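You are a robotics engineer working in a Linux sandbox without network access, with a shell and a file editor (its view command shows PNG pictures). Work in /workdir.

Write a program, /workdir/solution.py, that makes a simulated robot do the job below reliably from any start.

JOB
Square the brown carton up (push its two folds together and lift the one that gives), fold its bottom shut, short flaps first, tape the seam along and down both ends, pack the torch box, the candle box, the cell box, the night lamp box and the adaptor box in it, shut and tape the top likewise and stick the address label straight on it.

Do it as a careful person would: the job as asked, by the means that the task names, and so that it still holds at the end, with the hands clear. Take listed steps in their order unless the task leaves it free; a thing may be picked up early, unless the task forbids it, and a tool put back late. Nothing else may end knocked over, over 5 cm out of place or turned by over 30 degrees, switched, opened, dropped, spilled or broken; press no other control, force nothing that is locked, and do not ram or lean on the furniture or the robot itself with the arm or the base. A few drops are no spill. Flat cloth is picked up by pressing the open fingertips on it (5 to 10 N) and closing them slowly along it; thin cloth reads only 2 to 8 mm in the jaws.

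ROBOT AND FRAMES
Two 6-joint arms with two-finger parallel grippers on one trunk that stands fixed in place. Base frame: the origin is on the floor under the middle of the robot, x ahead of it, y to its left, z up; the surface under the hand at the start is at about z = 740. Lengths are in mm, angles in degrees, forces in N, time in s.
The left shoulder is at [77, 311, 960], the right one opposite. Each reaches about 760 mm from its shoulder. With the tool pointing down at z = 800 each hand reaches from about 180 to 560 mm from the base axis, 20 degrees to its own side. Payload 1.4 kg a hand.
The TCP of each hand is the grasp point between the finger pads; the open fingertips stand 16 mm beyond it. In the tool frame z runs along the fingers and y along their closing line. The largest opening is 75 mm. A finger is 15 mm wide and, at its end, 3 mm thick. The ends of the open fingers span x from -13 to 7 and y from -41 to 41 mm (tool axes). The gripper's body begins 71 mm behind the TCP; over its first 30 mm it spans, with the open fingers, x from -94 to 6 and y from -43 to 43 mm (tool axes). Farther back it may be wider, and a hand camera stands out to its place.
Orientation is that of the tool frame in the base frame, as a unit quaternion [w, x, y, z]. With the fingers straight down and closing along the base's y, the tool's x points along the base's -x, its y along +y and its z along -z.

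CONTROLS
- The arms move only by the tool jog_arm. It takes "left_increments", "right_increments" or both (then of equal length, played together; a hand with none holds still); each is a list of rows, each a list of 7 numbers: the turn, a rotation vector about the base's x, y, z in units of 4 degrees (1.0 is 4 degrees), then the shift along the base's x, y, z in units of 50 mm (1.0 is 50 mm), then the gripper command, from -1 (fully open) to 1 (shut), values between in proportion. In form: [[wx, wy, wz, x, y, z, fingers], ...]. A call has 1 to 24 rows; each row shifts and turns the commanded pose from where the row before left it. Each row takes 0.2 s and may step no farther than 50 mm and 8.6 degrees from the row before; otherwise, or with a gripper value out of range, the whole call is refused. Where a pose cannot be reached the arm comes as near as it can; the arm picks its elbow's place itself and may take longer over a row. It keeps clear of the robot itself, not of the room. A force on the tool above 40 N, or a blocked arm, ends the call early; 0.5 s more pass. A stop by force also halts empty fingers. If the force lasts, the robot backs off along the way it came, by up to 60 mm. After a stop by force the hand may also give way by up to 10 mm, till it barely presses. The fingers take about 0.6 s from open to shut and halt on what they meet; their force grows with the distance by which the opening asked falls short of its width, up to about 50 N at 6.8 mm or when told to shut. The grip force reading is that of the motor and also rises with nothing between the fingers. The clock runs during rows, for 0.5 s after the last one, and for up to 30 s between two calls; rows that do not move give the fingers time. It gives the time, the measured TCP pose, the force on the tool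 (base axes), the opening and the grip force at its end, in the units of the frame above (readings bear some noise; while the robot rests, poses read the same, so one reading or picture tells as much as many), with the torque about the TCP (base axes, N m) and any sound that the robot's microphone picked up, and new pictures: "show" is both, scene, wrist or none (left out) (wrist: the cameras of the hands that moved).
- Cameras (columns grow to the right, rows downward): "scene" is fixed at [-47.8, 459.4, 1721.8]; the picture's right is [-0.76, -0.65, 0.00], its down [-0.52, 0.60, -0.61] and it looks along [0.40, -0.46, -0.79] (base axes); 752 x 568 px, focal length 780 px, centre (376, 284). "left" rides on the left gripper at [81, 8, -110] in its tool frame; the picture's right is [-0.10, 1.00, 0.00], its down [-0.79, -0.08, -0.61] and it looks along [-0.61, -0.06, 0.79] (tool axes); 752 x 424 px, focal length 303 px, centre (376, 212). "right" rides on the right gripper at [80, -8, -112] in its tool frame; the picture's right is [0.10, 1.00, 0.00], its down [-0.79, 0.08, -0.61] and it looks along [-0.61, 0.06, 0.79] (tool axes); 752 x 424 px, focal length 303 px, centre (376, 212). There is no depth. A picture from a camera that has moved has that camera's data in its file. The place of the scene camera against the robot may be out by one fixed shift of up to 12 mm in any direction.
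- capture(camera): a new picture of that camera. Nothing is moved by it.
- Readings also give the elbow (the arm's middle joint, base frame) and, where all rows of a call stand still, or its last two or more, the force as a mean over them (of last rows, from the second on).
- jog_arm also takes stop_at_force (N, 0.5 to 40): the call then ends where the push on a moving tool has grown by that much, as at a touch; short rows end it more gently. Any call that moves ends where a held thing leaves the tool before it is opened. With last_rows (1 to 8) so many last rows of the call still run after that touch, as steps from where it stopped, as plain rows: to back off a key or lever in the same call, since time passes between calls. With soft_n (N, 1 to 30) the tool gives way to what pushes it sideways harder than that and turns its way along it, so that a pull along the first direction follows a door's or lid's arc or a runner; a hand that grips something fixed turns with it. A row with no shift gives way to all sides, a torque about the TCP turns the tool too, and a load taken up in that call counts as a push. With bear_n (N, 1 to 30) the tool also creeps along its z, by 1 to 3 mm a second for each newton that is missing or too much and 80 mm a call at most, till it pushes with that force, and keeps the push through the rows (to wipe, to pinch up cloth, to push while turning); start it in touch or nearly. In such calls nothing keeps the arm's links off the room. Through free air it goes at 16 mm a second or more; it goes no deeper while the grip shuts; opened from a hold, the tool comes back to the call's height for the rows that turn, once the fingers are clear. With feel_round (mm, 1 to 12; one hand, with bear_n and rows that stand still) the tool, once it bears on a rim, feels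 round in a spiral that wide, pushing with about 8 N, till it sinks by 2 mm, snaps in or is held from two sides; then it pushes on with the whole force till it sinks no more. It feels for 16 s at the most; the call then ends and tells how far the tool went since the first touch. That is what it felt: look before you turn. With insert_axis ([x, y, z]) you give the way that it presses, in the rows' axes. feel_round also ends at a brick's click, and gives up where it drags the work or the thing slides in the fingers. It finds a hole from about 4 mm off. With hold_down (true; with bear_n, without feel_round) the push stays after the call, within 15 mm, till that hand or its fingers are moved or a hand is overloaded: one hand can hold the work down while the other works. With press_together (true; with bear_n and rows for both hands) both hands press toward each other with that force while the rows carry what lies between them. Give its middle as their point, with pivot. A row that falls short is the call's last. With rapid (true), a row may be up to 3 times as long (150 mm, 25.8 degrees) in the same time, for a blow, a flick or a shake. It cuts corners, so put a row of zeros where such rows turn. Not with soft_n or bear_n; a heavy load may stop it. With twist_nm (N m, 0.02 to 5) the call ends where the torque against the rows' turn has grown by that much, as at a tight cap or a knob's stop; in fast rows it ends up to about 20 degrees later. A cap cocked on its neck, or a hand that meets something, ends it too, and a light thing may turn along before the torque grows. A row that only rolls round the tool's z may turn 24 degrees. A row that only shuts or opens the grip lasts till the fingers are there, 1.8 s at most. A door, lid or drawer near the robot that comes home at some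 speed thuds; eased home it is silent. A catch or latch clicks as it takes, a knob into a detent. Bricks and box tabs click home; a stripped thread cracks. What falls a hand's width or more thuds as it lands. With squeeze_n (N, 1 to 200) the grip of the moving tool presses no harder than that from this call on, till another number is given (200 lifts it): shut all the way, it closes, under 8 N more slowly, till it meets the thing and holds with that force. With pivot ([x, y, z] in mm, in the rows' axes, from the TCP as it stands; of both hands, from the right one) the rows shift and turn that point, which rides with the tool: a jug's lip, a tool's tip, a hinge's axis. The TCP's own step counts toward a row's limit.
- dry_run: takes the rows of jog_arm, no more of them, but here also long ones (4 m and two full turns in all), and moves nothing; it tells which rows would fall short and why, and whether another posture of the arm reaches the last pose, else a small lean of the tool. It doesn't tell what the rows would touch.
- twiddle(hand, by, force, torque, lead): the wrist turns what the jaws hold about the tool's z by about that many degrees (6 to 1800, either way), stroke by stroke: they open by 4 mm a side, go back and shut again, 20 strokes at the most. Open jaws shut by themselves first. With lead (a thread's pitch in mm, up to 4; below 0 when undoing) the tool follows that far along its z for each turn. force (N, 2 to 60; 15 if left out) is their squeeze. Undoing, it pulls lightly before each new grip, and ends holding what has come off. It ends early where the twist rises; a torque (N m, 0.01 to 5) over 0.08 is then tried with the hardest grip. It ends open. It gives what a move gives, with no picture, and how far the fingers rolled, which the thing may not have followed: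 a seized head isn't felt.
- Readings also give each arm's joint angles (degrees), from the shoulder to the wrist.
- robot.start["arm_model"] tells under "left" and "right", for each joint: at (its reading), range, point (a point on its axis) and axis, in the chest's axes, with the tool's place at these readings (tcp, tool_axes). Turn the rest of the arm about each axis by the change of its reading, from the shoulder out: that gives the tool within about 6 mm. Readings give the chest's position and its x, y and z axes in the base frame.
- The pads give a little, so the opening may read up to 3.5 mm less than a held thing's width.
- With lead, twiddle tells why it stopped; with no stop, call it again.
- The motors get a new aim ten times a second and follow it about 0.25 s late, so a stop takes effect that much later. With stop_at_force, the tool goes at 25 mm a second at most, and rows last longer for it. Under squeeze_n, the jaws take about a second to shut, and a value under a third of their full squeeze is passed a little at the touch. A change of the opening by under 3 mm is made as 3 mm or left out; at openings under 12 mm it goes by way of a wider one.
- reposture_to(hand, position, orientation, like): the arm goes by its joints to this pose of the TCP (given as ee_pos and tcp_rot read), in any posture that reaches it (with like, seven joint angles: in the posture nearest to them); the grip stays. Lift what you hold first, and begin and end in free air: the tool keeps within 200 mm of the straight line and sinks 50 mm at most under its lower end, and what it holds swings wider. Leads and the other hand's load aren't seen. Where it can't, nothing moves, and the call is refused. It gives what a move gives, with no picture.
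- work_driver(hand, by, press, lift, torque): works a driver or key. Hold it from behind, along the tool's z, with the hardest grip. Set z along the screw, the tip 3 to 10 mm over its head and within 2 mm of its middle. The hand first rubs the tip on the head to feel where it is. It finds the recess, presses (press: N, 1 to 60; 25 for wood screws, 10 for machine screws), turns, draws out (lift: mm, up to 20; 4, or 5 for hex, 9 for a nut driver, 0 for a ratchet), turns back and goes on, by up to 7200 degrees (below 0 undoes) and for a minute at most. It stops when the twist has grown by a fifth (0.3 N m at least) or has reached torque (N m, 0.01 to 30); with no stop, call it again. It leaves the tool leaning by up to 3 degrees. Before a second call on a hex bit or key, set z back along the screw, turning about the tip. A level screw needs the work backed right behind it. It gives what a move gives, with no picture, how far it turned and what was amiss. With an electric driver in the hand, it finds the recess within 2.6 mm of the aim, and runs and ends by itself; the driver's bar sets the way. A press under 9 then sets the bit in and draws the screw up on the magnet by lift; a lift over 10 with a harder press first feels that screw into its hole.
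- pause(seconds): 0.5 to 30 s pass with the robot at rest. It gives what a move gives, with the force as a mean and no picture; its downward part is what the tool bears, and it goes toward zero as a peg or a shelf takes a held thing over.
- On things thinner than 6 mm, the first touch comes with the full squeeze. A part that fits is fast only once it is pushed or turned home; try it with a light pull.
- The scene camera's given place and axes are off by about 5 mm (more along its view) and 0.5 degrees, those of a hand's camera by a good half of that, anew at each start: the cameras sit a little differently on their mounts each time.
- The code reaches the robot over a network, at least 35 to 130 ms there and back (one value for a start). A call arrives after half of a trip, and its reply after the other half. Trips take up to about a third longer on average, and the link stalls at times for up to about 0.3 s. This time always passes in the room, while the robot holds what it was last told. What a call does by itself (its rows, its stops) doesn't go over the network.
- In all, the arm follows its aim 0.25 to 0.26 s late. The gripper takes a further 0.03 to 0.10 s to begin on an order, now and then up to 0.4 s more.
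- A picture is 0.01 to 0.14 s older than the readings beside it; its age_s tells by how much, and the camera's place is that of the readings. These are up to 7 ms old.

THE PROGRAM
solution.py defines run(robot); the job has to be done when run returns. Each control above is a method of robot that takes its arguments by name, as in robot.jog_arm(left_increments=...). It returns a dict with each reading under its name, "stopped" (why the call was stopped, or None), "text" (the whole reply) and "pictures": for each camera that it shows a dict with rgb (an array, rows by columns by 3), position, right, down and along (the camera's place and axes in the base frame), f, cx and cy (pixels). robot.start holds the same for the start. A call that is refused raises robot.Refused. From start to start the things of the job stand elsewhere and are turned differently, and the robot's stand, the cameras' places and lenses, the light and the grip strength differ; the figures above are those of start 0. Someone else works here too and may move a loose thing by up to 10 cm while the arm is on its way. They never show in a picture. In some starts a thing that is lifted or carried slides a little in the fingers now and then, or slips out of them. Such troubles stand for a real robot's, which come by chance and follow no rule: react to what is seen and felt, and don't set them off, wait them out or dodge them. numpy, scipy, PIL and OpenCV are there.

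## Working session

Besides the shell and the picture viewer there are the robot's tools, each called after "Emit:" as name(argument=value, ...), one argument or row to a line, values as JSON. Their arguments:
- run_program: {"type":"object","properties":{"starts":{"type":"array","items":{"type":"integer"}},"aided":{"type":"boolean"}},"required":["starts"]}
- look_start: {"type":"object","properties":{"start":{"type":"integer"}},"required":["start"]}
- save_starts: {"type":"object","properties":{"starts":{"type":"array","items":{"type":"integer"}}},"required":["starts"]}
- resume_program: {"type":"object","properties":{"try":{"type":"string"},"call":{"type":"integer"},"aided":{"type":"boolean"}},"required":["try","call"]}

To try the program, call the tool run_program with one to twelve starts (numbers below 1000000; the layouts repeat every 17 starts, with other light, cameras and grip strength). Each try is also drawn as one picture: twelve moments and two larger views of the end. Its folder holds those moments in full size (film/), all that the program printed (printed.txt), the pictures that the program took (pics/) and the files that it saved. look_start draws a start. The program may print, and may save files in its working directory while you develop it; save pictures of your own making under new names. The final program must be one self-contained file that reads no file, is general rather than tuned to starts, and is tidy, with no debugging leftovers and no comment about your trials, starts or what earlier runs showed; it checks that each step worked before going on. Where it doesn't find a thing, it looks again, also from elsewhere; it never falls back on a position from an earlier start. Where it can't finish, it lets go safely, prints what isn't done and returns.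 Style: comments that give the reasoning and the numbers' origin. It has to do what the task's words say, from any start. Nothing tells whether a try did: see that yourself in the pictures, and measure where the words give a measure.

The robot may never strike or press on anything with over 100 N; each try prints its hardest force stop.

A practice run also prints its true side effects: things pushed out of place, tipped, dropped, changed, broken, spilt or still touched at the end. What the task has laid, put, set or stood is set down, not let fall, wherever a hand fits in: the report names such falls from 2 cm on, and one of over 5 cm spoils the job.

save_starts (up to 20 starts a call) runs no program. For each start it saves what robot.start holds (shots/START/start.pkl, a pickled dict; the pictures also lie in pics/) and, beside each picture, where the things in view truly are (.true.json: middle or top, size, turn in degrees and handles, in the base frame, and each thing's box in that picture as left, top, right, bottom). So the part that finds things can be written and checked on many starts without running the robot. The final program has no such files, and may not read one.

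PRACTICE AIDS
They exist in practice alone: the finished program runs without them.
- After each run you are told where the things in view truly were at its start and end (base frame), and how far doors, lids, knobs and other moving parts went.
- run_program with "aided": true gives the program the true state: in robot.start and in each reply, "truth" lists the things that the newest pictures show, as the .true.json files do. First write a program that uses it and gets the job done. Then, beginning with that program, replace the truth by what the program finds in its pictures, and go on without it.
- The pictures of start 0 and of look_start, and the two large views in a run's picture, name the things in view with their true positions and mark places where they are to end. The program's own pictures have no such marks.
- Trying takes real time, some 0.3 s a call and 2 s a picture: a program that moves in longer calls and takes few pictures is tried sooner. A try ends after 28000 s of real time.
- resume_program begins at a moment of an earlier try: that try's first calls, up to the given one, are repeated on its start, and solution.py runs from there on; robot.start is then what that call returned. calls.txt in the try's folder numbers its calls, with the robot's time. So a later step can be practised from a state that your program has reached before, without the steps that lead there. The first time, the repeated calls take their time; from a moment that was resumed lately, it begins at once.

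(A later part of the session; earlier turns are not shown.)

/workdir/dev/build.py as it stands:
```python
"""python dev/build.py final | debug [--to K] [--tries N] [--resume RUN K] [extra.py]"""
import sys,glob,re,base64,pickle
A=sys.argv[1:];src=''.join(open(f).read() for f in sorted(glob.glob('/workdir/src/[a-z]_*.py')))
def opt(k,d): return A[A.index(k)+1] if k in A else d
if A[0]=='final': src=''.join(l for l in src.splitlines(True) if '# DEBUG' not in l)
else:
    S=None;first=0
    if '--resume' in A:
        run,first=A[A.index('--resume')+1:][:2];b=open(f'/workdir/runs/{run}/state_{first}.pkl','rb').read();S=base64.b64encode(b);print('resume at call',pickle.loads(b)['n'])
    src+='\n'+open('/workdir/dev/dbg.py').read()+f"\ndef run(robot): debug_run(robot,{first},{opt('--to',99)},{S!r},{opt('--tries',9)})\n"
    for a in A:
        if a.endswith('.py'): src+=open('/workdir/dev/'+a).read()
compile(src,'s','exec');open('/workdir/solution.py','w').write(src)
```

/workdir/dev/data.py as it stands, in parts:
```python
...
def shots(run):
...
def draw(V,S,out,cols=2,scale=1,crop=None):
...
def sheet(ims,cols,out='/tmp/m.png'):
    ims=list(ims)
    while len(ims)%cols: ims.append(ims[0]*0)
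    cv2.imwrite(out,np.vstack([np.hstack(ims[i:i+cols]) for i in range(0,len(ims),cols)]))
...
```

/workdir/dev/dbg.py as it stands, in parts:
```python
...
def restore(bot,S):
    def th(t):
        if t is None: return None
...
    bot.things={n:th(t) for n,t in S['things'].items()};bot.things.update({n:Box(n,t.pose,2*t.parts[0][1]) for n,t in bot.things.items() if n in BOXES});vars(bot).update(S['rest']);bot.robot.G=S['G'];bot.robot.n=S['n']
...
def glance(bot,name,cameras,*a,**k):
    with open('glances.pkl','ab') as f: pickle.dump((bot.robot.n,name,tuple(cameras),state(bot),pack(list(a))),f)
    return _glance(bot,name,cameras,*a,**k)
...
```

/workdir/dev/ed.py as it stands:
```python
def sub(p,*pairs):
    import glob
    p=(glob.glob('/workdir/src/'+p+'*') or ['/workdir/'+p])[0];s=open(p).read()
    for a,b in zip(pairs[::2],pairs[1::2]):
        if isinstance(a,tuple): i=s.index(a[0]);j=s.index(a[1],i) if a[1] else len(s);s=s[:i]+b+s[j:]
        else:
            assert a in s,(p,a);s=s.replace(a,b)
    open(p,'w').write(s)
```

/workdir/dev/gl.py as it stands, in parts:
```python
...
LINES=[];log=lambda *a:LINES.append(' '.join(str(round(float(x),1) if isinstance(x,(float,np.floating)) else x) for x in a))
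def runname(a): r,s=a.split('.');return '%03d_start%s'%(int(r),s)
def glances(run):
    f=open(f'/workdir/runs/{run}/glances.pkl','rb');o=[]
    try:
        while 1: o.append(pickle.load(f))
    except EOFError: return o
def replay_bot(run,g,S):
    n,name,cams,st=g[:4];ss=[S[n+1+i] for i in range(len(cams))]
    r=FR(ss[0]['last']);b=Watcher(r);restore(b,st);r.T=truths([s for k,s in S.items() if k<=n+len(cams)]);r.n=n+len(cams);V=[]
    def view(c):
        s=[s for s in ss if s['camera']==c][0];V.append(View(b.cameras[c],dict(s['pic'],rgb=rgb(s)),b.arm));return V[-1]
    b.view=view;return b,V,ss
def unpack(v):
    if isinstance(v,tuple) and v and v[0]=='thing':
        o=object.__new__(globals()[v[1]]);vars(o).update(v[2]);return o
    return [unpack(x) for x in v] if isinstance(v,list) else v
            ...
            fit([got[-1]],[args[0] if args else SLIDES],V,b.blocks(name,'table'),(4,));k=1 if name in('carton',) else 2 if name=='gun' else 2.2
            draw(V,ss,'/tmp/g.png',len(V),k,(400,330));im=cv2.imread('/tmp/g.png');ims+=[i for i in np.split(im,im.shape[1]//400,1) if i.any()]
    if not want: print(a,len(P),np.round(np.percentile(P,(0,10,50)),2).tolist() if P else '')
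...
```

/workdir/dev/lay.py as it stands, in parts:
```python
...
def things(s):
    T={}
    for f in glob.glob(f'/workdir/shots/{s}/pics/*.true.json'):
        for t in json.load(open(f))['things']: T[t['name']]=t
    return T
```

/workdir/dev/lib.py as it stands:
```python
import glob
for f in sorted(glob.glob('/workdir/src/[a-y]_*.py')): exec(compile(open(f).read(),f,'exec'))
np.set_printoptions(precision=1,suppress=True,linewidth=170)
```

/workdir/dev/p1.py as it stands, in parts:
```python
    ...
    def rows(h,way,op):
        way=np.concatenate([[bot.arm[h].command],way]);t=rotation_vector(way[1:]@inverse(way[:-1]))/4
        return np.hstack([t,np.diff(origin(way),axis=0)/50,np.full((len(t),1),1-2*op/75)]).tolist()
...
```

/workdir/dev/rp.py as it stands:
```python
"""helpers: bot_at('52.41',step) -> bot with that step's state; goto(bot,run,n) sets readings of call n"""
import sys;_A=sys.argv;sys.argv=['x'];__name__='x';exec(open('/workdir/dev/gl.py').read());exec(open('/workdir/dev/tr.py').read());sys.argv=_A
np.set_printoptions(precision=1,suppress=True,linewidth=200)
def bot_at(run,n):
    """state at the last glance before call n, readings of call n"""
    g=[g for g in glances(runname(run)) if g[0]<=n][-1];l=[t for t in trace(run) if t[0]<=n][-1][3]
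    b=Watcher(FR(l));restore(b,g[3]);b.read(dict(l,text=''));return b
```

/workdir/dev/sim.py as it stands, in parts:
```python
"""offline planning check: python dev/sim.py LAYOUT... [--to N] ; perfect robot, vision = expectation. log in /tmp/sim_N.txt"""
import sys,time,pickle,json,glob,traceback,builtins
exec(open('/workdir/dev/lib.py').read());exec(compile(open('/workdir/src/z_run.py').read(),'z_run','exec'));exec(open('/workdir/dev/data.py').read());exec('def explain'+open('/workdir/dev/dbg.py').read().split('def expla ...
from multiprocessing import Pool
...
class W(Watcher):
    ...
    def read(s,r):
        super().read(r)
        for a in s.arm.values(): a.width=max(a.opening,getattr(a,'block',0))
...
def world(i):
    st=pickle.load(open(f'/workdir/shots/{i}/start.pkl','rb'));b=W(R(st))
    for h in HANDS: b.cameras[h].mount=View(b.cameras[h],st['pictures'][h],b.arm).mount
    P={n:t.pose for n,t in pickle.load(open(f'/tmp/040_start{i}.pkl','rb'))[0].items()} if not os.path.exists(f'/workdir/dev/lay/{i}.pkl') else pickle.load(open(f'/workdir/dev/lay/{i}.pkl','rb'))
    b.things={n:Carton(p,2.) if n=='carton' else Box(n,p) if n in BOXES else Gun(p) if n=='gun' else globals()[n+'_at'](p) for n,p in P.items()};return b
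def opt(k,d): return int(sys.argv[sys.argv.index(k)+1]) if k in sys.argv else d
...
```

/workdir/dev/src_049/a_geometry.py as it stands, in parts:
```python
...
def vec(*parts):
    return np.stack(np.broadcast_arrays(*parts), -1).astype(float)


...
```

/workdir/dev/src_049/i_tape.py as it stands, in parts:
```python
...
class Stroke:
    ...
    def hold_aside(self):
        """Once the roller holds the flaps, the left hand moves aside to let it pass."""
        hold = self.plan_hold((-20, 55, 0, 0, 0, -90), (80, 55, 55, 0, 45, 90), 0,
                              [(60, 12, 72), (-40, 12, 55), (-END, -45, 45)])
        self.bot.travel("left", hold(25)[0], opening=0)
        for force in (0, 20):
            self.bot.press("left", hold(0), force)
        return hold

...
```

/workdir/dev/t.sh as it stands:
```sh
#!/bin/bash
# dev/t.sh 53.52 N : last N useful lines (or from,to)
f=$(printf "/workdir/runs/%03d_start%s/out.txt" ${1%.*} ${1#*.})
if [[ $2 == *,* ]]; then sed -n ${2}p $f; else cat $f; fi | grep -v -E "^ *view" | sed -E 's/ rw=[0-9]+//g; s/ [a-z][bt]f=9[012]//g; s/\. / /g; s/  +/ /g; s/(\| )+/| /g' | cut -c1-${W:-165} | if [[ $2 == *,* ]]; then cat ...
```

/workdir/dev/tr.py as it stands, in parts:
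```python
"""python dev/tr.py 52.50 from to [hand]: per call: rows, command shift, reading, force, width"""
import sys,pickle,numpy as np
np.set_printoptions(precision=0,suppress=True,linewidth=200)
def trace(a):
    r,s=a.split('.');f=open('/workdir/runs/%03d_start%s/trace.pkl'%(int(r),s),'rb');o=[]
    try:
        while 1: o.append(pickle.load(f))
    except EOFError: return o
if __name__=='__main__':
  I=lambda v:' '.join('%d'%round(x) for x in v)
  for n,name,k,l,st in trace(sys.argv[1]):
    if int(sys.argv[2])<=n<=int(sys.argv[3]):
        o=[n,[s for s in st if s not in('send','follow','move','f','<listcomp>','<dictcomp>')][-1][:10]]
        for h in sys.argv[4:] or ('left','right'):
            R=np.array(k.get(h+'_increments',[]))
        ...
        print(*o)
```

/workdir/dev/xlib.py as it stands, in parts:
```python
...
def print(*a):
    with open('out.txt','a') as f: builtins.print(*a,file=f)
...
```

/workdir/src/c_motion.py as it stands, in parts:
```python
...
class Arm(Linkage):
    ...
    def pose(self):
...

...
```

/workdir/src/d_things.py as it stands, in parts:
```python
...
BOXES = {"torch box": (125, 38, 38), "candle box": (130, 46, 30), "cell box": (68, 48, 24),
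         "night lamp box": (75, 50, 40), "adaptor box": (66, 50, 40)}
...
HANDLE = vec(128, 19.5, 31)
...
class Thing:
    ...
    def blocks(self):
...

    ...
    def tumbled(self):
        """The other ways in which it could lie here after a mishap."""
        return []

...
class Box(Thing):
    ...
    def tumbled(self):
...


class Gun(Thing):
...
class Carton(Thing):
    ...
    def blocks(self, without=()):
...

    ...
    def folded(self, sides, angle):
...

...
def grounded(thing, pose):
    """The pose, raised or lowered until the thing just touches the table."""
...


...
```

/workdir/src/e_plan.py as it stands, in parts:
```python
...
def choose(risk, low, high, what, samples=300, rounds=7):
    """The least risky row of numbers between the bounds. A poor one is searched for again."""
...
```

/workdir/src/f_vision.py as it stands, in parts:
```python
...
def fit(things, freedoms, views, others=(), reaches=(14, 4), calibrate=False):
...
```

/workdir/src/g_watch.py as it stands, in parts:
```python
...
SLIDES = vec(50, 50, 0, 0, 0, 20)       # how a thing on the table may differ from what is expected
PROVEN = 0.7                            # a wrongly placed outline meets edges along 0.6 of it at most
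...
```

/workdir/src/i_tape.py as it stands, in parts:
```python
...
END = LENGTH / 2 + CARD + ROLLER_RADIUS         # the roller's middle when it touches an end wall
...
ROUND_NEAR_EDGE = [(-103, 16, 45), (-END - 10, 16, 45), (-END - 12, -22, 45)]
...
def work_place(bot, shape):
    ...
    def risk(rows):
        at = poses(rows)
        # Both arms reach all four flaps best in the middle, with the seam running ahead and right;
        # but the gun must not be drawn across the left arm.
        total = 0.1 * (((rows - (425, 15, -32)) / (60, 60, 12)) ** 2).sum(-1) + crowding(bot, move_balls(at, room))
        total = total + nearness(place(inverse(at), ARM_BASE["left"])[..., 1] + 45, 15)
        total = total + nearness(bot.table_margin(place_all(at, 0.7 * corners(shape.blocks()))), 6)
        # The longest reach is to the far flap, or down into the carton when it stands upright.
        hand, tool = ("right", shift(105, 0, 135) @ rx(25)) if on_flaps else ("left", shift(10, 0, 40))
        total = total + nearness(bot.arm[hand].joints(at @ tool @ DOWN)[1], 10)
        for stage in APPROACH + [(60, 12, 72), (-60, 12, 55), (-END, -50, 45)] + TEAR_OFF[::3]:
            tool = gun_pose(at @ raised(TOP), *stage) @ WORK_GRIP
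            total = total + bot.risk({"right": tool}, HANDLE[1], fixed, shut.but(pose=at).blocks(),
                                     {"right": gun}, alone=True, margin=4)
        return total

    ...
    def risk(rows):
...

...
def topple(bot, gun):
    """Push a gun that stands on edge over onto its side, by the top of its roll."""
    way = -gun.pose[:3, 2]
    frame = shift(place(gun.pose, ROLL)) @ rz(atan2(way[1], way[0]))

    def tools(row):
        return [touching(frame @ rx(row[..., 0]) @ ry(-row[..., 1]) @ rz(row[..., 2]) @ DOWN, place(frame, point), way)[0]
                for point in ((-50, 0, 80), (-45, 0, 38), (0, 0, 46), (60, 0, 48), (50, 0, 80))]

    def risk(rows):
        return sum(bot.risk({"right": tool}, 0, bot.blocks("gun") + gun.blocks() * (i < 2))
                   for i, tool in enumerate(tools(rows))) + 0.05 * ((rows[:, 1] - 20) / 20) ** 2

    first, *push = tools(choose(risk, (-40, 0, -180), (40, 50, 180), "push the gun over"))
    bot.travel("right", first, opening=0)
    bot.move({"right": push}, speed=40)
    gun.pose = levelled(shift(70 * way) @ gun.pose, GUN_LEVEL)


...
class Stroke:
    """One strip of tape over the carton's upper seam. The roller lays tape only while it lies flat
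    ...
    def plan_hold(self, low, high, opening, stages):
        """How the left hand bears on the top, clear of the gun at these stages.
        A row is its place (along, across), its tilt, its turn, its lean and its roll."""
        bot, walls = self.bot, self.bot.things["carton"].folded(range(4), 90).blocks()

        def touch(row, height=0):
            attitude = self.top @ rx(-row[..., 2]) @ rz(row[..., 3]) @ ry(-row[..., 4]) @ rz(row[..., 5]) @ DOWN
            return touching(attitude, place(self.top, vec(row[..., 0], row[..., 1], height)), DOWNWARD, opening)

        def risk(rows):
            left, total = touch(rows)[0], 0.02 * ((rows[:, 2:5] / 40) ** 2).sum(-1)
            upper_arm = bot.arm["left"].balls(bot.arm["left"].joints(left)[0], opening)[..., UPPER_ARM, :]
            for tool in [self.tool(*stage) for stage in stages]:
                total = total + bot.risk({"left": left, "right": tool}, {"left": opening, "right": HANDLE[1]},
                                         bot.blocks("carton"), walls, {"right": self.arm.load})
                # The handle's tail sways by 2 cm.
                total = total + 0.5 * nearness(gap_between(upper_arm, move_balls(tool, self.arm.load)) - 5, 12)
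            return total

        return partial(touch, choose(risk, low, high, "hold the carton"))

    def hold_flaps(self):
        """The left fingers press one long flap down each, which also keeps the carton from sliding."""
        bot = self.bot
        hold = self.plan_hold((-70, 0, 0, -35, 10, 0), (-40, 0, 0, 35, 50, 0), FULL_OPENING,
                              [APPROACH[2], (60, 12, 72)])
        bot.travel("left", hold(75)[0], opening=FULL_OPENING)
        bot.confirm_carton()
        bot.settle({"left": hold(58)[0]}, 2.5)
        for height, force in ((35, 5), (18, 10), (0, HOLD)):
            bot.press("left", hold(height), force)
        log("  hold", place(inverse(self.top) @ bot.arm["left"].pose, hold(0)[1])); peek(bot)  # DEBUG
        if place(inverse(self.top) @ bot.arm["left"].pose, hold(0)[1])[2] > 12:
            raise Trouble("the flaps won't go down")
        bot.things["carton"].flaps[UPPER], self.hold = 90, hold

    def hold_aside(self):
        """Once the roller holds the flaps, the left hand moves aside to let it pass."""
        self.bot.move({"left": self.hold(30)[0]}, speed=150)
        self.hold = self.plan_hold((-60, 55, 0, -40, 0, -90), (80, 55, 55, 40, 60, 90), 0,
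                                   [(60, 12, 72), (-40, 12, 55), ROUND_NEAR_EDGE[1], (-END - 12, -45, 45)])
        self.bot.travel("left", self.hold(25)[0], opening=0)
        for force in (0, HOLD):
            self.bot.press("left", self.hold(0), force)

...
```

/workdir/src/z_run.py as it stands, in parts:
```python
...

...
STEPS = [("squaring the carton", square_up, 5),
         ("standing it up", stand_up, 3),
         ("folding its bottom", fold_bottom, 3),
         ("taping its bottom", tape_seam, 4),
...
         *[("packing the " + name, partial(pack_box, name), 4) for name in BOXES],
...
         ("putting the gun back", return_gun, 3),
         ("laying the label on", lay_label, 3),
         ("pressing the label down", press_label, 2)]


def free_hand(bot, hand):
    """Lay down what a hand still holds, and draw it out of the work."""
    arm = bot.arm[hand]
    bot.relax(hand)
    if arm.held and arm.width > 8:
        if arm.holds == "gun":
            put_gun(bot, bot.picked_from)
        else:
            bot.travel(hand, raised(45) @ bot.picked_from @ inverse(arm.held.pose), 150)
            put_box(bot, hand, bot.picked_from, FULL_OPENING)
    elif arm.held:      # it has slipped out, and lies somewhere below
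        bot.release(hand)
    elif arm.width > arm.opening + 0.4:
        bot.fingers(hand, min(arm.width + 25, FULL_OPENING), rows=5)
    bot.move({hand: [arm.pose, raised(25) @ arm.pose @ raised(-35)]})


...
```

```bash
cd /workdir && export OMP_NUM_THREADS=1 OPENBLAS_NUM_THREADS=1 && python - <<'E'
exec(open('/workdir/dev/ed.py').read())
sub('z_', ('STEPS = [', 'def free_hand'), '''# What is to be done, by which step, and how often that may be begun.
STEPS = [("squaring the carton", square_up, 5),
         ("standing it up", stand_up, 3),
         ("folding its bottom", fold_bottom, 3),
         ("taping its bottom", tape_seam, 4),
         ("putting the gun aside", park_gun, 3),
         ("turning the carton over", turn_over, 3),
         *[("packing the " + name, partial(pack_box, name), 4) for name in BOXES],
         ("folding the top", fold_top, 3),
         ("taping the top", tape_seam, 4),
         ("putting the gun aside", park_gun, 3),
         ("putting the gun back", return_gun, 3),
         ("laying the label on", lay_label, 3),
         ("pressing the label down", press_label, 2)]


''')
sub('i_', 'self.plan_hold((-20, 55, 0, 0, 0, -90), (80, 55, 55, 0, 45, 90), 0,', 'self.plan_hold((-60, 55, 0, -40, 0, -90), (80, 55, 55, 40, 60, 90), 0,')
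s=open('dev/dbg.py').read()
s=s.replace("o=object.__new__(globals()[t[0]]);vars(o).update(t[1]);return o","o=object.__new__(Gun if len(t[1]['rims']) else globals()[t[0]]);vars(o).update(t[1]);return o")
open('dev/dbg.py','w').write(s)
s=open('dev/sim.py').read()
s=s.replace("else globals()[n+'_at'](p)","else Gun(p) if n=='gun' else globals()[n+'_at'](p)")
open('dev/sim.py','w').write(s)
E
python dev/build.py debug && dev/t.sh 53.67 295,360 | cut -c1-200 | head -60
```

```text
(no output)
```

```bash
cd /workdir && export OMP_NUM_THREADS=1 OPENBLAS_NUM_THREADS=1 && cat dev/t.sh; dev/t.sh 53.67 45 | cut -c1-170; ls runs/053_start67/
```

```text
#!/bin/bash
# dev/t.sh 53.52 N : last N useful lines (or from,to)
f=$(printf "/workdir/runs/%03d_start%s/out.txt" ${1%.*} ${1#*.})
if [[ $2 == *,* ]]; then sed -n ${2}p $f; else cat $f; fi | grep -v -E "^ *view" | sed -E 's/ rw=[0-9]+//g; s/ [a-z][bt]f=9[012]//g; s/\. / /g; s/  +/ /g; s/(\| )+/| /g' | cut -c1-${W:-165} | if [[ $2 == *,* ]]; then cat; else tail -$2; fi
 plan hold the carton [-20 55 55 0 45 -58.9] risk 0.19
 (20, 12.0, 62) [20.3 1.6 10.8] 0.1 rip
 (-25, 12.0, 55) [-25.4 -0 10.8] -0.1 rip
 (-60, 12.0, 55) [-59.4 -0.2 10.6] -0.0 rip
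 (-85, 12.0, 50) [-83.3 0 10.7] -0.0 rip
 (-103, 12.0, 45) [-102.1 0.7 10.9] -0.2 rip
 #296 [405, -70, 866] yaw -40.0 tilt 90 lw=89
 truth tilt 90
 (-137.5, -22, 45) [-135.1 -1 -22.7] -0.3 
 (-137.5, -20, 45) [-135.8 -1.6 -23.8] -0.6 
 (-125.5, -20, 45) [-124.3 -3.5 -20.9] -0.6 rip
 (-125.5, -35, 45) [-124.6 0.1 -31.4] 0.3 
 (-125.5, -50, 45) [-124.7 0.8 -48.9] 0.0 rip
 #302 [407, -68, 866] yaw -40.0 tilt 90 btf=3 lw=89
 (-150.5, -45, 56) [-153.3 2.4 -42.2] 0.6 
 (-160.5, 20, 75) [-163.1 4.6 24.5] 1.2 
 (-160.5, 60, 75) [-163.9 4.3 64 ] 1.1 snap
 (-160.5, 100, 75) [-162.7 2.9 104.6] 1.0 
 plan lay the gun down [ 428 -358.2 -93.8] risk 0.01
 >> 310 stopped in row 6 (right hand): the held thing left the tool; the commanded pose is now the measured one
!! TROUBLE stopped in row 6 (right hand): the held thing left the tool; the commanded pose is now the measured one
 #313 [406, -69, 866] yaw -40.0 tilt 90 btf=2 lw=89
 see #321 carton 0.96 [470 -11 866.] -40.0 c 89.3 [90 88 90 87.] err [ 1 0 -1.] | [406, -69, 866] yaw -40.0 tilt 90 btf=2 lw=89
 see #324 gun 0.29 [ 532 -238 769.] -96.5 err [-29 73 -20.] -20.2 tilt 90
 see #327 gun 0.30 [ 492 -240 769.] -79.0 err [-40 77 -20.] -2.7 tilt 90
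 see #330 gun 0.34 [ 633 -269 769.] -151.0 err [ -7 77 -20.] 15.3 tilt 90
 see #333 gun 0.33 [ 569 -470 769.] 96.9 err [-26 27 -20.] -6.8 tilt 90
!! TROUBLE the gun can't be found
 #334 [406, -69, 866] yaw -40.0 tilt 90 btf=2 lw=89
 see #341 carton 0.96 [469 -10 867.] -40.1 c 89.4 [90 88 90 87.] err [1 1 0.] | [406, -69, 866] yaw -40.0 tilt 90 btf=2 lw=89
 see #344 gun 0.27 [ 496 -252 769.] -80.4 err [-39 65 -20.] -4.1 tilt 90
 see #347 gun 0.32 [ 502 -239 769.] -82.0 err [-35 77 -20.] -5.7 tilt 90
 see #350 gun 0.35 [ 608 -239 769.] -135.3 err [-13 89 -20.] 31.0 tilt 90
 see #353 gun 0.31 [ 570 -467 769.] 96.3 err [-24 30 -20.] -7.4 tilt 90
!! TROUBLE the gun can't be found
 #354 [406, -69, 866] yaw -40.0 tilt 90 btf=2 lw=89
 see #361 carton 0.97 [468 -12 866.] -39.9 c 89.2 [90 87 90 87.] err [-1 -0 -0.] | [406, -69, 866] yaw -40.0 tilt 90 btf=2 lw=89
 see #364 gun 0.25 [ 426 -270 769.] -56.2 err [-75 68 -20.] 20.1 tilt 90
 see #367 gun 0.27 [ 508 -212 769.] -86.3 err [-36 103 -20.] -10.1 tilt 90
 see #370 gun 0.29 [ 647 -361 769.] 160.6 err [-14 59 -20.] -33.1 tilt 90
 see #373 gun 0.39 [ 636 -388 769.] 140.7 err [-15 64 -20.] 37.0 tilt 90
!! TROUBLE the gun can't be found
 #374 [406, -69, 866] yaw -40.0 tilt 90 btf=2 lw=89
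 #377 [406, -69, 866] yaw -40.0 tilt 90 btf=2 lw=89
END 3 taping its bottom: the gun can't be found
calls.txt
film
film.png
glances.pkl
out.txt
pics
printed.txt
shots.pkl
solution.py
state_0.pkl
state_1.pkl
state_2.pkl
state_3.pkl
trace.pkl
```

```bash
cd /workdir && export OMP_NUM_THREADS=1 OPENBLAS_NUM_THREADS=1 && cat > /tmp/a.py <<'E'
import sys;sys.argv=['x'];__name__='x'
exec(open('/workdir/dev/gl.py').read())
run=runname('53.67');S={s['n']:s for s in shots(run)};ims=[]
for g in glances(run):
    n,name,cams=g[:3]
    if name!='gun' or not 325<n+len(cams)<351 or n+len(cams)==344: continue
    b,V,ss=replay_bot(run,g,S);args=unpack(g[4]);again=round((args[3]-45)/45)
    b.things['gun'].pose=grounded(b.things['gun'],b.things['gun'].pose)
    got=[];_j=judge;judge=lambda b,n,t:(got.append(t),_j(b,n,t));t0=time.time()
    fr=SLIDES+np.pad(again*vec(0,0,2,3,3),(0,1))
    ok=b.glance(name,cams,fr,b.things['gun'].tumbled(),args[2],args[3]);judge=_j
    print(again,ok,' '.join(LINES[-1].split())[:170],got[-1].pose[2,:3]*100,round(time.time()-t0))
    fit([got[-1]],[fr],V,b.blocks(name,'table'),(4,))
    draw(V,ss,'/tmp/g.png',len(V),1.6,(400,330));im=cv2.imread('/tmp/g.png');ims+=[i for i in np.split(im,im.shape[1]//400,1) if i.any()]
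sheet(ims[:8],4)
E
python /tmp/a.py
```

```text
1 False see #327 gun 0.80 [ 546. -321. 771.] -77.4 err [-1. -6. 1.] -1.1 tilt 90 [ 37.4 -92.7  -3.3] 1
2 False see #330 gun 0.79 [ 542. -315. 772.] -84.0 err [-16. -1. 5.] -7.7 tilt 90 [ 41.  -91.2  -3.4] 0
3 False see #333 gun 0.55 [ 570. -415. 764.] 102.7 err [-14. 80. 6.] -1.0 tilt 90 [ 49.2 -85.4 -16.8] 2
1 False see #347 gun 0.81 [ 545. -322. 771.] -76.9 err [-1. -6. 1.] -0.6 tilt 90 [ 37.3 -92.7  -3.7] 1
2 False see #350 gun 0.85 [ 545. -320. 772.] -76.5 err [-1. -5. 2.] -0.2 tilt 90 [ 37.4 -92.7  -2.4] 0
```

View /tmp/m.png

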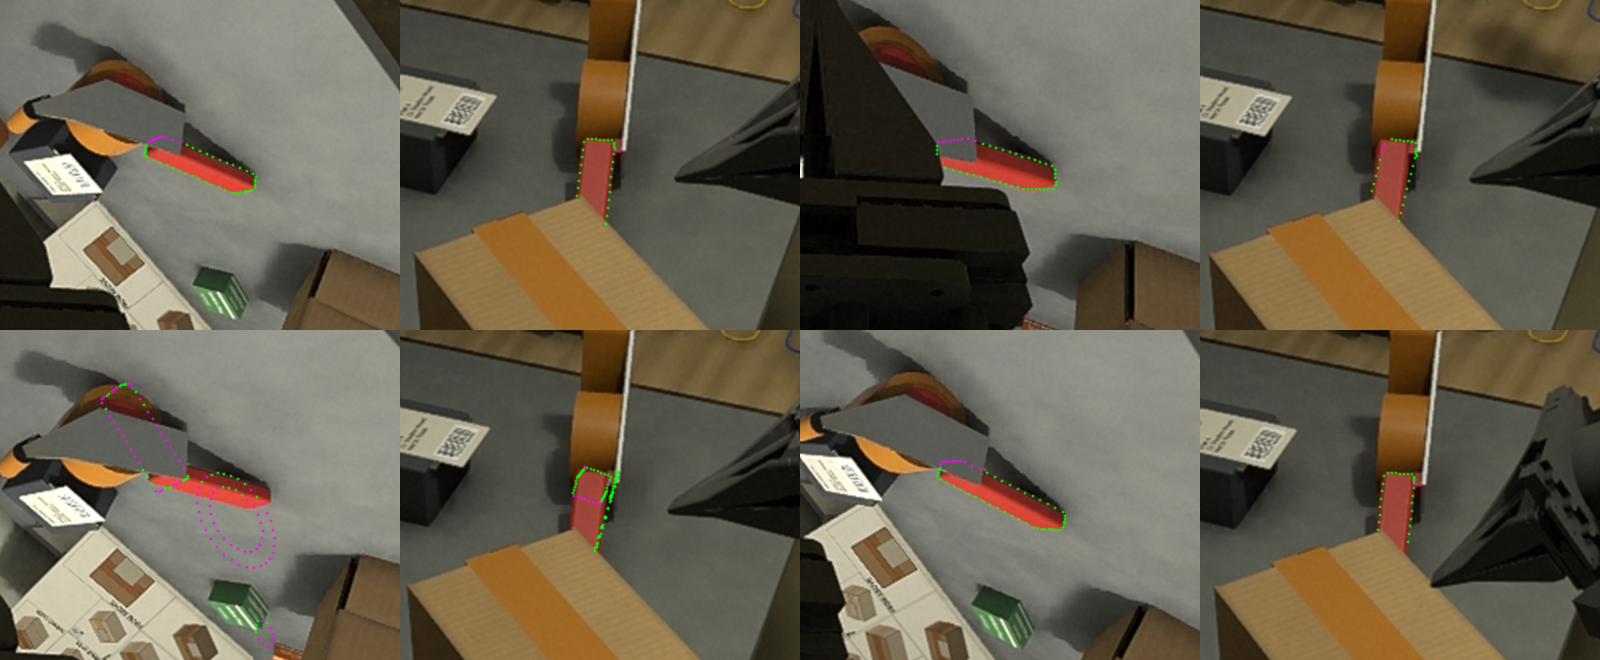

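```bash
cd /workdir && export OMP_NUM_THREADS=1 OPENBLAS_NUM_THREADS=1 && sed -i 's/got\[-1\].pose\[2,:3\]\*100/got[-1].doubt/' /tmp/a.py && python /tmp/a.py; grep -n "doubt" src/*.py; sed -n '/^def fit(/,/^def find_flaps/p' src/f_vision.py | head -90
```

```text
1 False see #327 gun 0.80 [ 546. -321. 771.] -77.4 err [-1. -6. 1.] -1.1 tilt 90 [3.  3.1 1.7 1.4 2.2 1.7] 1
2 False see #330 gun 0.79 [ 542. -315. 772.] -84.0 err [-16. -1. 5.] -7.7 tilt 90 [2.6 3.5 2.3 0.9 2.2 1.6] 0
3 False see #333 gun 0.55 [ 570. -415. 764.] 102.7 err [-14. 80. 6.] -1.0 tilt 90 [3.2 3.  2.8 0.8 0.9 0.7] 2
1 False see #347 gun 0.81 [ 545. -322. 771.] -76.9 err [-1. -6. 1.] -0.6 tilt 90 [3.  3.4 1.7 1.2 2.1 1.6] 1
2 False see #350 gun 0.85 [ 545. -320. 772.] -76.5 err [-1. -5. 2.] -0.2 tilt 90 [2.6 4.  2.4 1.4 2.8 2.1] 0
src/f_vision.py:295:    doubts, fitted = np.sqrt(np.diag(inverse(normal))), []
src/f_vision.py:300:        fitted[-1].doubt = doubts[columns[id(thing)]] * freedom
src/g_watch.py:175:        good = thing.proof > PROVEN and thing.doubt[:2].max() < 3
def fit(things, freedoms, views, others=(), reaches=(14, 4), calibrate=False):
    for reach in reaches:
        things = fit_once(things, freedoms, views, others, reach, calibrate)
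    return things
```

```bash
cd /workdir && export OMP_NUM_THREADS=1 OPENBLAS_NUM_THREADS=1 && python - <<'E'
exec(open('/workdir/dev/ed.py').read())
sub('g_','good = thing.proof > PROVEN and thing.doubt[:2].max() < 3','good = thing.proof > PROVEN and thing.doubt[:2].max() < reach / 40     # a wide search may be rougher')
sub('i_','0.05 * ((rows[:, 1] - 20) / 20) ** 2','0.05 * (rows[:, 1] / 30) ** 2','choose(risk, (-40, 0, -180), (40, 50, 180), "push the gun over")','choose(risk, (-40, -30, -180), (40, 50, 180), "push the gun over")')
E
cat > dev/mkstate.py <<'E'
"""python dev/mkstate.py 53.67 N K : state of the last glance before call N saved as state_K.pkl"""
exec(open('/workdir/dev/rp.py').read())
g=[g for g in glances(runname(sys.argv[1])) if g[0]<=int(sys.argv[2])][-1]
pickle.dump(g[3],open(f'/workdir/runs/{runname(sys.argv[1])}/state_{sys.argv[3]}.pkl','wb'));print(g[:3])
E
python dev/mkstate.py 53.67 323 4 && python dev/build.py debug --resume 053_start67 4
cat > /tmp/b.py <<'E'
exec(open('/workdir/dev/rp.py').read())
b=bot_at('53.54',283)
print({h:(a.holds,a.q) for h,a in b.arm.items()})
E
python /tmp/b.py; grep -n -B14 -A3 "no room to hold" runs/053_start54/out.txt | cut -c1-200
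```

```text
(322, 'gun', ('right', 'scene'))
resume at call 322
{'left': (None, array([40.9, 13.5, 95.5, 41.5, 90.9,  2.2])), 'right': ('gun', array([ 29.1,  -6.6, 118.6, -15.4,  67.3, -20.8]))}
129-  hold [-84.8   1.   -6.3]
130-   #273 [371, -72, 866] yaw -36.0 tilt 90 bbf=90 btf=2 fbf=90 lbf=90 lw=87 rbf=91 rw=87
131-    (137.5, -47, 85) [136.1  -2.4 -49.9] -0.7 
132-    (121.5, -47, 85) [119.1  -4.  -50.4] -0.5 rip
133-    (121.5, -26, 85) [119.4  -5.5 -35.6] -0.9 rip
134-    (121.5, -5, 85) [119.2  -3.7 -13.4] -1.0 rip
135-    (104, 18, 75) [104.2   2.5  17.9] 0.3 
136-    (104, 12.0, 72) [91.9  1.3  8.2] -0.2 rip
137-    (80, 12.0, 72) [83.  -1.5  8.7] -0.3 rip
138-    (60, 12.0, 72) [60.6 -1.6  8.8] -0.2 rip
139-   #282 [371, -71, 866] yaw -36.0 tilt 90 bbf=90 btf=2 fbf=90 lbf=90 lw=87 rbf=91 rw=87
140-  truth tilt 90
141-  plan hold the carton [-20.   55.   32.9   0.   45.  -15.3] risk 10.74
142-     why | | | | | | refusal3:-3 | | arm:9 refusal3:-6
143:!! TROUBLE no room to hold the carton
144-   #284 [371, -71, 866] yaw -36.0 tilt 90 bbf=90 btf=2 fbf=90 lbf=90 lw=87 rbf=91 rw=87
145-  view left 1.00 [-181.2  254.7  351.8] [ 60. -21. 104.  52. 121. -54.]
146-  view right 1.00 [-193.8 -235.3  337.8] [ 49. -20. 103.  60. 128. -37.]
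```

```bash
cd /workdir && export OMP_NUM_THREADS=1 OPENBLAS_NUM_THREADS=1 && cat > /tmp/b.py <<'E'
exec(open('/workdir/dev/rp.py').read())
b=bot_at('53.54',283);s=Stroke(b,0)
for lo,hi in (((-20, 55, 0, 0, 0, -90), (80, 55, 55, 0, 45, 90)),((-60, 55, 0, -40, 0, -90), (80, 55, 55, 40, 60, 90)),((-20, 55, 0, -40, 0, -90), (80, 55, 55, 40, 45, 90))):
    try: s.plan_hold(lo,hi,0,[(60, 12, 72), (-40, 12, 55), ROUND_NEAR_EDGE[1], (-END - 12, -45, 45)])
    except Trouble as e: print(e)
print('\n'.join(LINES))
E
python /tmp/b.py; grep -h "plan hold the carton.* 55\. " runs/05[23]*/out.txt | cut -c1-100
```

```text
no room to hold the carton
no room to hold the carton
no room to hold the carton
  plan hold the carton [-20.   55.   32.9   0.   45.  -15.3] risk 10.74
  plan hold the carton [-60.   55.   23.9 -11.6  39.7  11. ] risk 10.72
  plan hold the carton [-20.   55.   26.8  -6.8  45.   -7.2] risk 10.74
  plan hold the carton [-20.   55.   32.1   0.   45.  -14. ] risk 0.28
  plan hold the carton [ 6.4 55.  55.   0.  13.5 90. ] risk 0.36
  plan hold the carton [ 6.2 55.  55.   0.  13.7 90. ] risk 0.39
  plan hold the carton [-20.   55.   32.9   0.   45.  -15.5] risk 1.57
  plan hold the carton [-20.   55.   32.9   0.   45.  -15.3] risk 10.74
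  plan hold the carton [-20.   55.   33.1   0.   45.  -15.7] risk 1.26
  plan hold the carton [-20.   55.   28.7   0.   45.   -9. ] risk 0.29
  plan hold the carton [-20.   55.   28.6   0.   45.   -8.9] risk 0.35
  plan hold the carton [-20.   55.   34.    0.   45.  -17.4] risk 0.13
  plan hold the carton [10.  55.  48.7  0.  13.4 89.9] risk 0.40
  plan hold the carton [-20.   55.   55.    0.   45.  -58.9] risk 0.19
```

```bash
cd /workdir && grep -h -B3 "hold corrected" runs/05[0-3]*/out.txt | cut -c1-170; grep -h "held gun" runs/05[23]*/out.txt | cut -c1-120; sed -n '/def refusal/,/def way_to/p' src/e_plan.py
```

```text
  held gun [ 5.4 -0.2  0.7] [ 0.  -5.8 -0.1] 22.3
   see #263 gun 0.85 [ 552. -115. 1218.] 12.6 err [ 1. -2. -2.] -3.2 tilt 96
   see #263 gun 0.64 [ 554. -112. 1224.] -36.2 err [-3. -6.  4.] 38.1 tilt 96
  !! hold corrected
  held gun [ 2.5  0.1 -0.5] [-0.8  0.5  0.1] 4.1
  held gun [ 0.5  0.  -6.8] [-0.4 -4.8  0.5] 16.0
  held gun [ 2.7 -0.1  0. ] [-0.8  1.4 -0.6] 6.7
  held gun [3.3 0.1 1.9] [-0.7  1.7 -0.8] 7.0
  held gun [ 5.4 -0.2  0.7] [ 0.  -5.8 -0.1] 22.3
  held gun [1.8 0.6 1.3] [ 0.2 -2.5  0.4] 10.8
  held gun [ 1.7 -0.3 -0.2] [-0.3 -2.7  0.2] 9.6
  held gun [0.7 0.2 4.4] [ 0.4  2.3 -0.1] 8.7
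  held gun [-1.3 -0.1  2.5] [ 0.4  0.7 -0.2] 4.2
  held gun [-0.9 -0.1  0.5] [ 0.8 -2.  -0.1] 8.3
  held gun [-0.9  0.3  3.2] [-0.2  2.2 -0.5] 7.4
    def refusal(self, joints, opening, pushes={}, alone=False):
        """The risk that the robot won't go there. It judges the commands, not the true poses."""
        total, balls = 0, []
        for hand, arm in self.arm.items():
            if hand in joints:
                q = joints[hand] + arm.lead(joints[hand], pushes.get(hand, NO_PUSH))
                balls.append(sparse(np.delete(arm.ideal.balls(q, opening[hand]), UPPER_ARM, -2)))
                total = total + nearness(gaps(balls[-1], BODY).min(-1) - 8, 3) + nearness(arm.ideal.spare(q), 2)
            elif not alone:
                balls.append(sparse(arm.ideal.balls(arm.ideal.joints(arm.command)[0], arm.opening)))
        return total if alone else total + nearness(gap_between(*balls), 4)

    def risk(self, tools, opening, blocks, touched=(), load={}, alone=False, margin=0, pushes={}):
        """The risk with the hands at these poses. A hand that isn't named stays, unless `alone`."""
        opening = opening if isinstance(opening, dict) else dict.fromkeys(tools, opening)
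        total, joints, balls = 0, {}, {}
        for hand, tool in tools.items():
            joints[hand], spare = self.arm[hand].joints(tool)
            balls[hand] = self.arm[hand].balls(joints[hand], opening[hand], load.get(hand)) + (0, 0, 0, margin)
            total = total + nearness(spare - 3, 3) + self.arm_risk(balls[hand], blocks, touched)
            total = total + 0.25 * above(-joints[hand][..., 2], -STRETCHED, 5)
        if not alone:
            pair = [sparse(balls[h] if h in balls else self.balls(h)) for h in HANDS]
            total = total + nearness(gap_between(*pair), 5)
        return total + self.refusal(joints, opening, pushes, alone)

    def way_to(self, hand, end):
```

```bash
cd /workdir && export OMP_NUM_THREADS=1 OPENBLAS_NUM_THREADS=1 && python - <<'E'
exec(open('/workdir/dev/ed.py').read())
sub('i_', 'self.plan_hold((-60, 55, 0, -40, 0, -90), (80, 55, 55, 40, 60, 90), 0,','self.plan_hold((-20, 55, 0, 0, 0, -90), (80, 55, 55, 0, 45, 90), 0,',
('''                total = total + bot.risk({"left": left, "right": tool}''','''                # The handle's tail'''),
'''                both = bot.risk({"left": left, "right": tool}, {"left": opening, "right": HANDLE[1]}, *scene)
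                total = total + both - bot.risk({"right": tool}, HANDLE[1], *scene, alone=True)
''',
'''        bot, walls = self.bot, self.bot.things["carton"].folded(range(4), 90).blocks()
''','''        bot = self.bot
        scene = bot.blocks("carton"), bot.things["carton"].folded(range(4), 90).blocks(), {"right": self.arm.load}
''','(-60, 12, 55), (-END, -50, 45)]','(-60, 12, 55), (-END - 12, -50, 45)]')
E
python /tmp/b.py; python dev/build.py debug --resume 053_start67 4
```

```text
  plan hold the carton [-20.   55.   32.8   0.   45.  -15.2] risk 0.07
  plan hold the carton [-60.   55.   24.7 -15.5  42.3  10.1] risk 0.05
  plan hold the carton [-20.   55.   29.9  -4.3  45.  -11.1] risk 0.07
resume at call 322
```

Emit:
resume_program(
  try="053_start67",
  call=322,
  aided=true,
)

```text
start 67: the program ran to its end; ended at 1019 s after 313 calls; force stops 0; side effects: none; picture: runs/054_start67/film.png
truly, at the start (base frame, mm): brown carton middle [510.0, -115.0, 742.0], turned -90.0 degrees; torch box middle [398.0, 259.0, 759.0], turned 34.0 degrees; brown carton inside top [465.0, -115.0, 818.0], turned -90.0 degrees; candle box middle [586.0, 135.0, 755.0], turned -74.0 degrees; cell box middle [710.0, 148.0, 752.0], turned -31.0 degrees; night lamp box middle [556.0, 259.0, 760.0], turned 3.0 degrees; adaptor box middle [691.0, -37.0, 760.0], turned -101.0 degrees; address label middle [730.0, -360.0, 815.0], turned -90.0 degrees; brown carton front bottom flap middle [421.0, -115.0, 742.0], turned to 0.0 degrees (shut 90.0, open 0.0); brown carton left bottom flap middle [425.0, -80.0, 748.0], turned to 0.0 degrees (shut 90.0, open 0.0); brown carton back bottom flap middle [421.0, -265.0, 751.0], turned to 0.0 degrees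 (shut 90.0, open 0.0); brown carton left wall middle [510.0, -80.0, 748.0], turned to 2.0 degrees (shut 90.0, open 0.0); brown carton back wall middle [510.0, -265.0, 751.0], turned to 178.0 degrees (shut 90.0, open 0.0); leaking battery middle [475.0, 380.0, 771.0], turned -90.0 degrees; lantern hood middle [555.0, 530.0, 874.0], turned -90.0 degrees; lantern globe middle [555.0, 530.0, 834.0], turned -90.0 degrees
truly, at the end (base frame, mm): brown carton middle [422.0, 44.0, 792.0], turned 160.0 degrees; torch box middle [465.0, 69.0, 766.0], turned -15.0 degrees; night lamp box middle [559.0, 270.0, 760.0], turned 4.0 degrees; adaptor box middle [691.0, -37.0, 760.0], turned -101.0 degrees; address label middle [730.0, -360.0, 815.0], turned -90.0 degrees; brown carton right top flap middle [343.0, 155.0, 877.0], turned to 0.2 degrees (shut 90.0, open 0.0); brown carton back top flap middle [473.0, 188.0, 881.0], turned to 1.5 degrees (shut 90.0, open 0.0); brown carton right wall middle [343.0, 155.0, 792.0], turned to 89.3 degrees (shut 90.0, open 0.0); red tape gun middle [432.0, -430.0, 769.0], turned -92.0 degrees; leaking battery middle [475.0, 380.0, 771.0], turned -90.0 degrees; brown carton back wall middle [473.0, 189.0, 792.0], turned to 90.7 degrees (shut 90.0, open 0.0); lantern hood middle [555.0, 530.0, 874.0], turned -90.0 degrees; brown carton front top flap middle [422.0, 43.0, 881.0], turned to -0.6 degrees (shut 90.0, open 0.0); lantern globe middle [555.0, 530.0, 834.0], turned -90.0 degrees; brown carton right bottom flap middle [379.0, 142.0, 746.0], turned to 90.0 degrees (shut 90.0, open 0.0); reflector middle [555.0, 530.0, 820.0], turned -90.0 degrees
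truly, parts that move: brown carton front bottom flap turns from 90 (shut) to 0 (open) degrees: 0 at the start, -1.2 to 90.5 on the way, 90.3 at the end; brown carton left bottom flap turns from 90 (shut) to 0 (open) degrees: 0 at the start, 0 to 149.6 on the way, 90 at the end; brown carton back bottom flap turns from 90 (shut) to 0 (open) degrees: 0 at the start, -6.1 to 90.5 on the way, 90.3 at the end; brown carton left wall turns from 90 (shut) to 0 (open) degrees: 2 at the start, 2 to 135 on the way, 89.3 at the end; brown carton back wall turns from 90 (shut) to 0 (open) degrees: 178 at the start, 45 to 178 on the way, 90.7 at the end; brown carton front top flap turns from 90 (shut) to 0 (open) degrees: 0 at the start, -3.1 to 1.4 on the way, -0.6 at the end; brown carton left top flap turns from 90 (shut) to 0 (open) degrees: 0 at the start, -4.5 to 0 on the way, -1.5 at the end; brown carton back top flap turns from 90 (shut) to 0 (open) degrees: 0 at the start, 0 to 5.2 on the way, 1.5 at the end
```

```bash
cd /workdir; dev/t.sh 54.67 1,12; echo ...; dev/t.sh 54.67 42
```

```text
== 4 putting the gun aside call 322 t=507 cpu=0
 see #325 gun 0.28 [ 453 -265 769.] -60.7 err [-54 68 -20.] 15.6 tilt 90
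 see #328 gun 0.79 [ 533 -194 761.] -81.4 err [-22 122 -0.] -5.1 tilt 90
 plan push the gun over [ -23.9 9 -100.8] risk 0.01
 see #333 gun 0.28 [ 472 -243 769.] -58.5 err [-31 92 -20.] 17.8 tilt 90
 see #336 gun 0.43 [ 471 -383 909.] -7.4 err [-44 9 42.] -21.1 tilt 90
 see #339 gun 0.67 [ 542 -311 773.] -80.7 err [-7 8 15.] -4.4 tilt 90
...
 why risk8:10 risk150:-21 | joint:4
 by left 0
 see #552 cell box 0.89 [732 148 752.] -28.8 err [7 3 0.] 0.5 tilt 0
 width 48.8
 plan pack the cell box [ 21.8 3.9 10.4 -14 -3.2 -0.8 -2.7 8.9 17.4] risk 0.68
 why rim:8 | rim:7 rim:9 | |
 see #568 cell box 0.91 [394 -21 752.] -13.1 err [-0 1 0.] 0.2 tilt 0
 width 48.0
 held cell box [-0.7 -1 -1.4] [ 0.1 1.7 -0.7] 3.7
 see #578 cell box 0.89 [480 100 948.] -21.6 err [4 1 3.] -0.3 tilt 12
 see #578 cell box 0.90 [480 102 945.] -22.4 err [4 2 0.] -1.1 tilt 12
 see #581 carton 0.95 [461 116 793.] -20.1 c 90.4 [-2 -1 1 1.] err [-0 0 1.] | [422, 44, 792] yaw 160.0 tilt 90 btf=2 lw=89
 plan pack the cell box [ 9.2 -18.8 0 -2.5 -3.9 9.4 18.1] risk 0.65
 why rim:8 wall:4 | rim:6 | |
 #592 [422, 44, 792] yaw 160.0 tilt 90 btf=2 ltf=-2 lw=89
 slot ('cel', array([-4., 28., -6.]), 3)
== 9 packing the night lamp box call 592 t=948 cpu=80
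 see #595 night lamp box 0.83 [575 273 760.] 4.6 err [2 5 0.] 0.9 tilt 0
 plan reach the night lamp box [-10 11.4 20 -1.2 414.1 -48.3 -34 ] risk 27.81
 why risk150:-48 | finger:-7 | palm:4 palm:-6 | |
!! TROUBLE no room to reach the night lamp box
 #596 [422, 44, 792] yaw 160.0 tilt 90 btf=2 ltf=-2 lw=89
 see #603 carton 0.97 [461 117 792.] -20.4 c 90.6 [-3 -1 0 1.] err [ 0 2 -0.] | [422, 44, 792] yaw 160.0 tilt 90 btf=2 ltf=-2 lw=89
 see #607 night lamp box 0.91 [575 272 760.] 4.2 err [2 3 0.] 0.5 tilt 0
 plan reach the night lamp box [-10 10.5 20 -5.4 413.5 -46.3 -33.8] risk 16.45
 why risk150:-46 | finger:-6 | palm:-2 | |
!! TROUBLE no room to reach the night lamp box
 #608 [422, 44, 792] yaw 160.0 tilt 90 btf=2 ltf=-2 lw=89
 see #615 carton 0.97 [461 118 793.] -20.3 c 90.6 [-3 -1 0 1.] err [0 2 1.] | [422, 44, 792] yaw 160.0 tilt 90 btf=2 ltf=-2 lw=89
 see #619 night lamp box 0.92 [575 272 760.] 4.5 err [1 4 0.] 0.8 tilt 0
 plan reach the night lamp box [-10 10.4 20 -5.2 410.8 -44.7 -32.2] risk 19.07
 why risk150:-45 | finger:-6 | palm:-3 | |
!! TROUBLE no room to reach the night lamp box
 #620 [422, 44, 792] yaw 160.0 tilt 90 btf=2 ltf=-2 lw=89
 see #627 carton 0.96 [460 117 793.] -20.4 c 90.6 [-3 -1 0 1.] err [-1 2 1.] | [422, 44, 792] yaw 160.0 tilt 90 btf=2 ltf=-2 lw=89
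 see #631 night lamp box 0.88 [575 272 760.] 4.8 err [2 3 0.] 1.1 tilt 0
 plan reach the night lamp box [-10 10.4 20 -6.3 415.9 -44 -30.9] risk 16.34
 why risk150:-44 | finger:-6 | palm:-2 | |
!! TROUBLE no room to reach the night lamp box
 #632 [422, 44, 792] yaw 160.0 tilt 90 btf=2 ltf=-2 lw=89
 #635 [422, 44, 792] yaw 160.0 tilt 90 btf=2 ltf=-2 lw=89
END 9 packing the night lamp box: no room to reach the night lamp box
```

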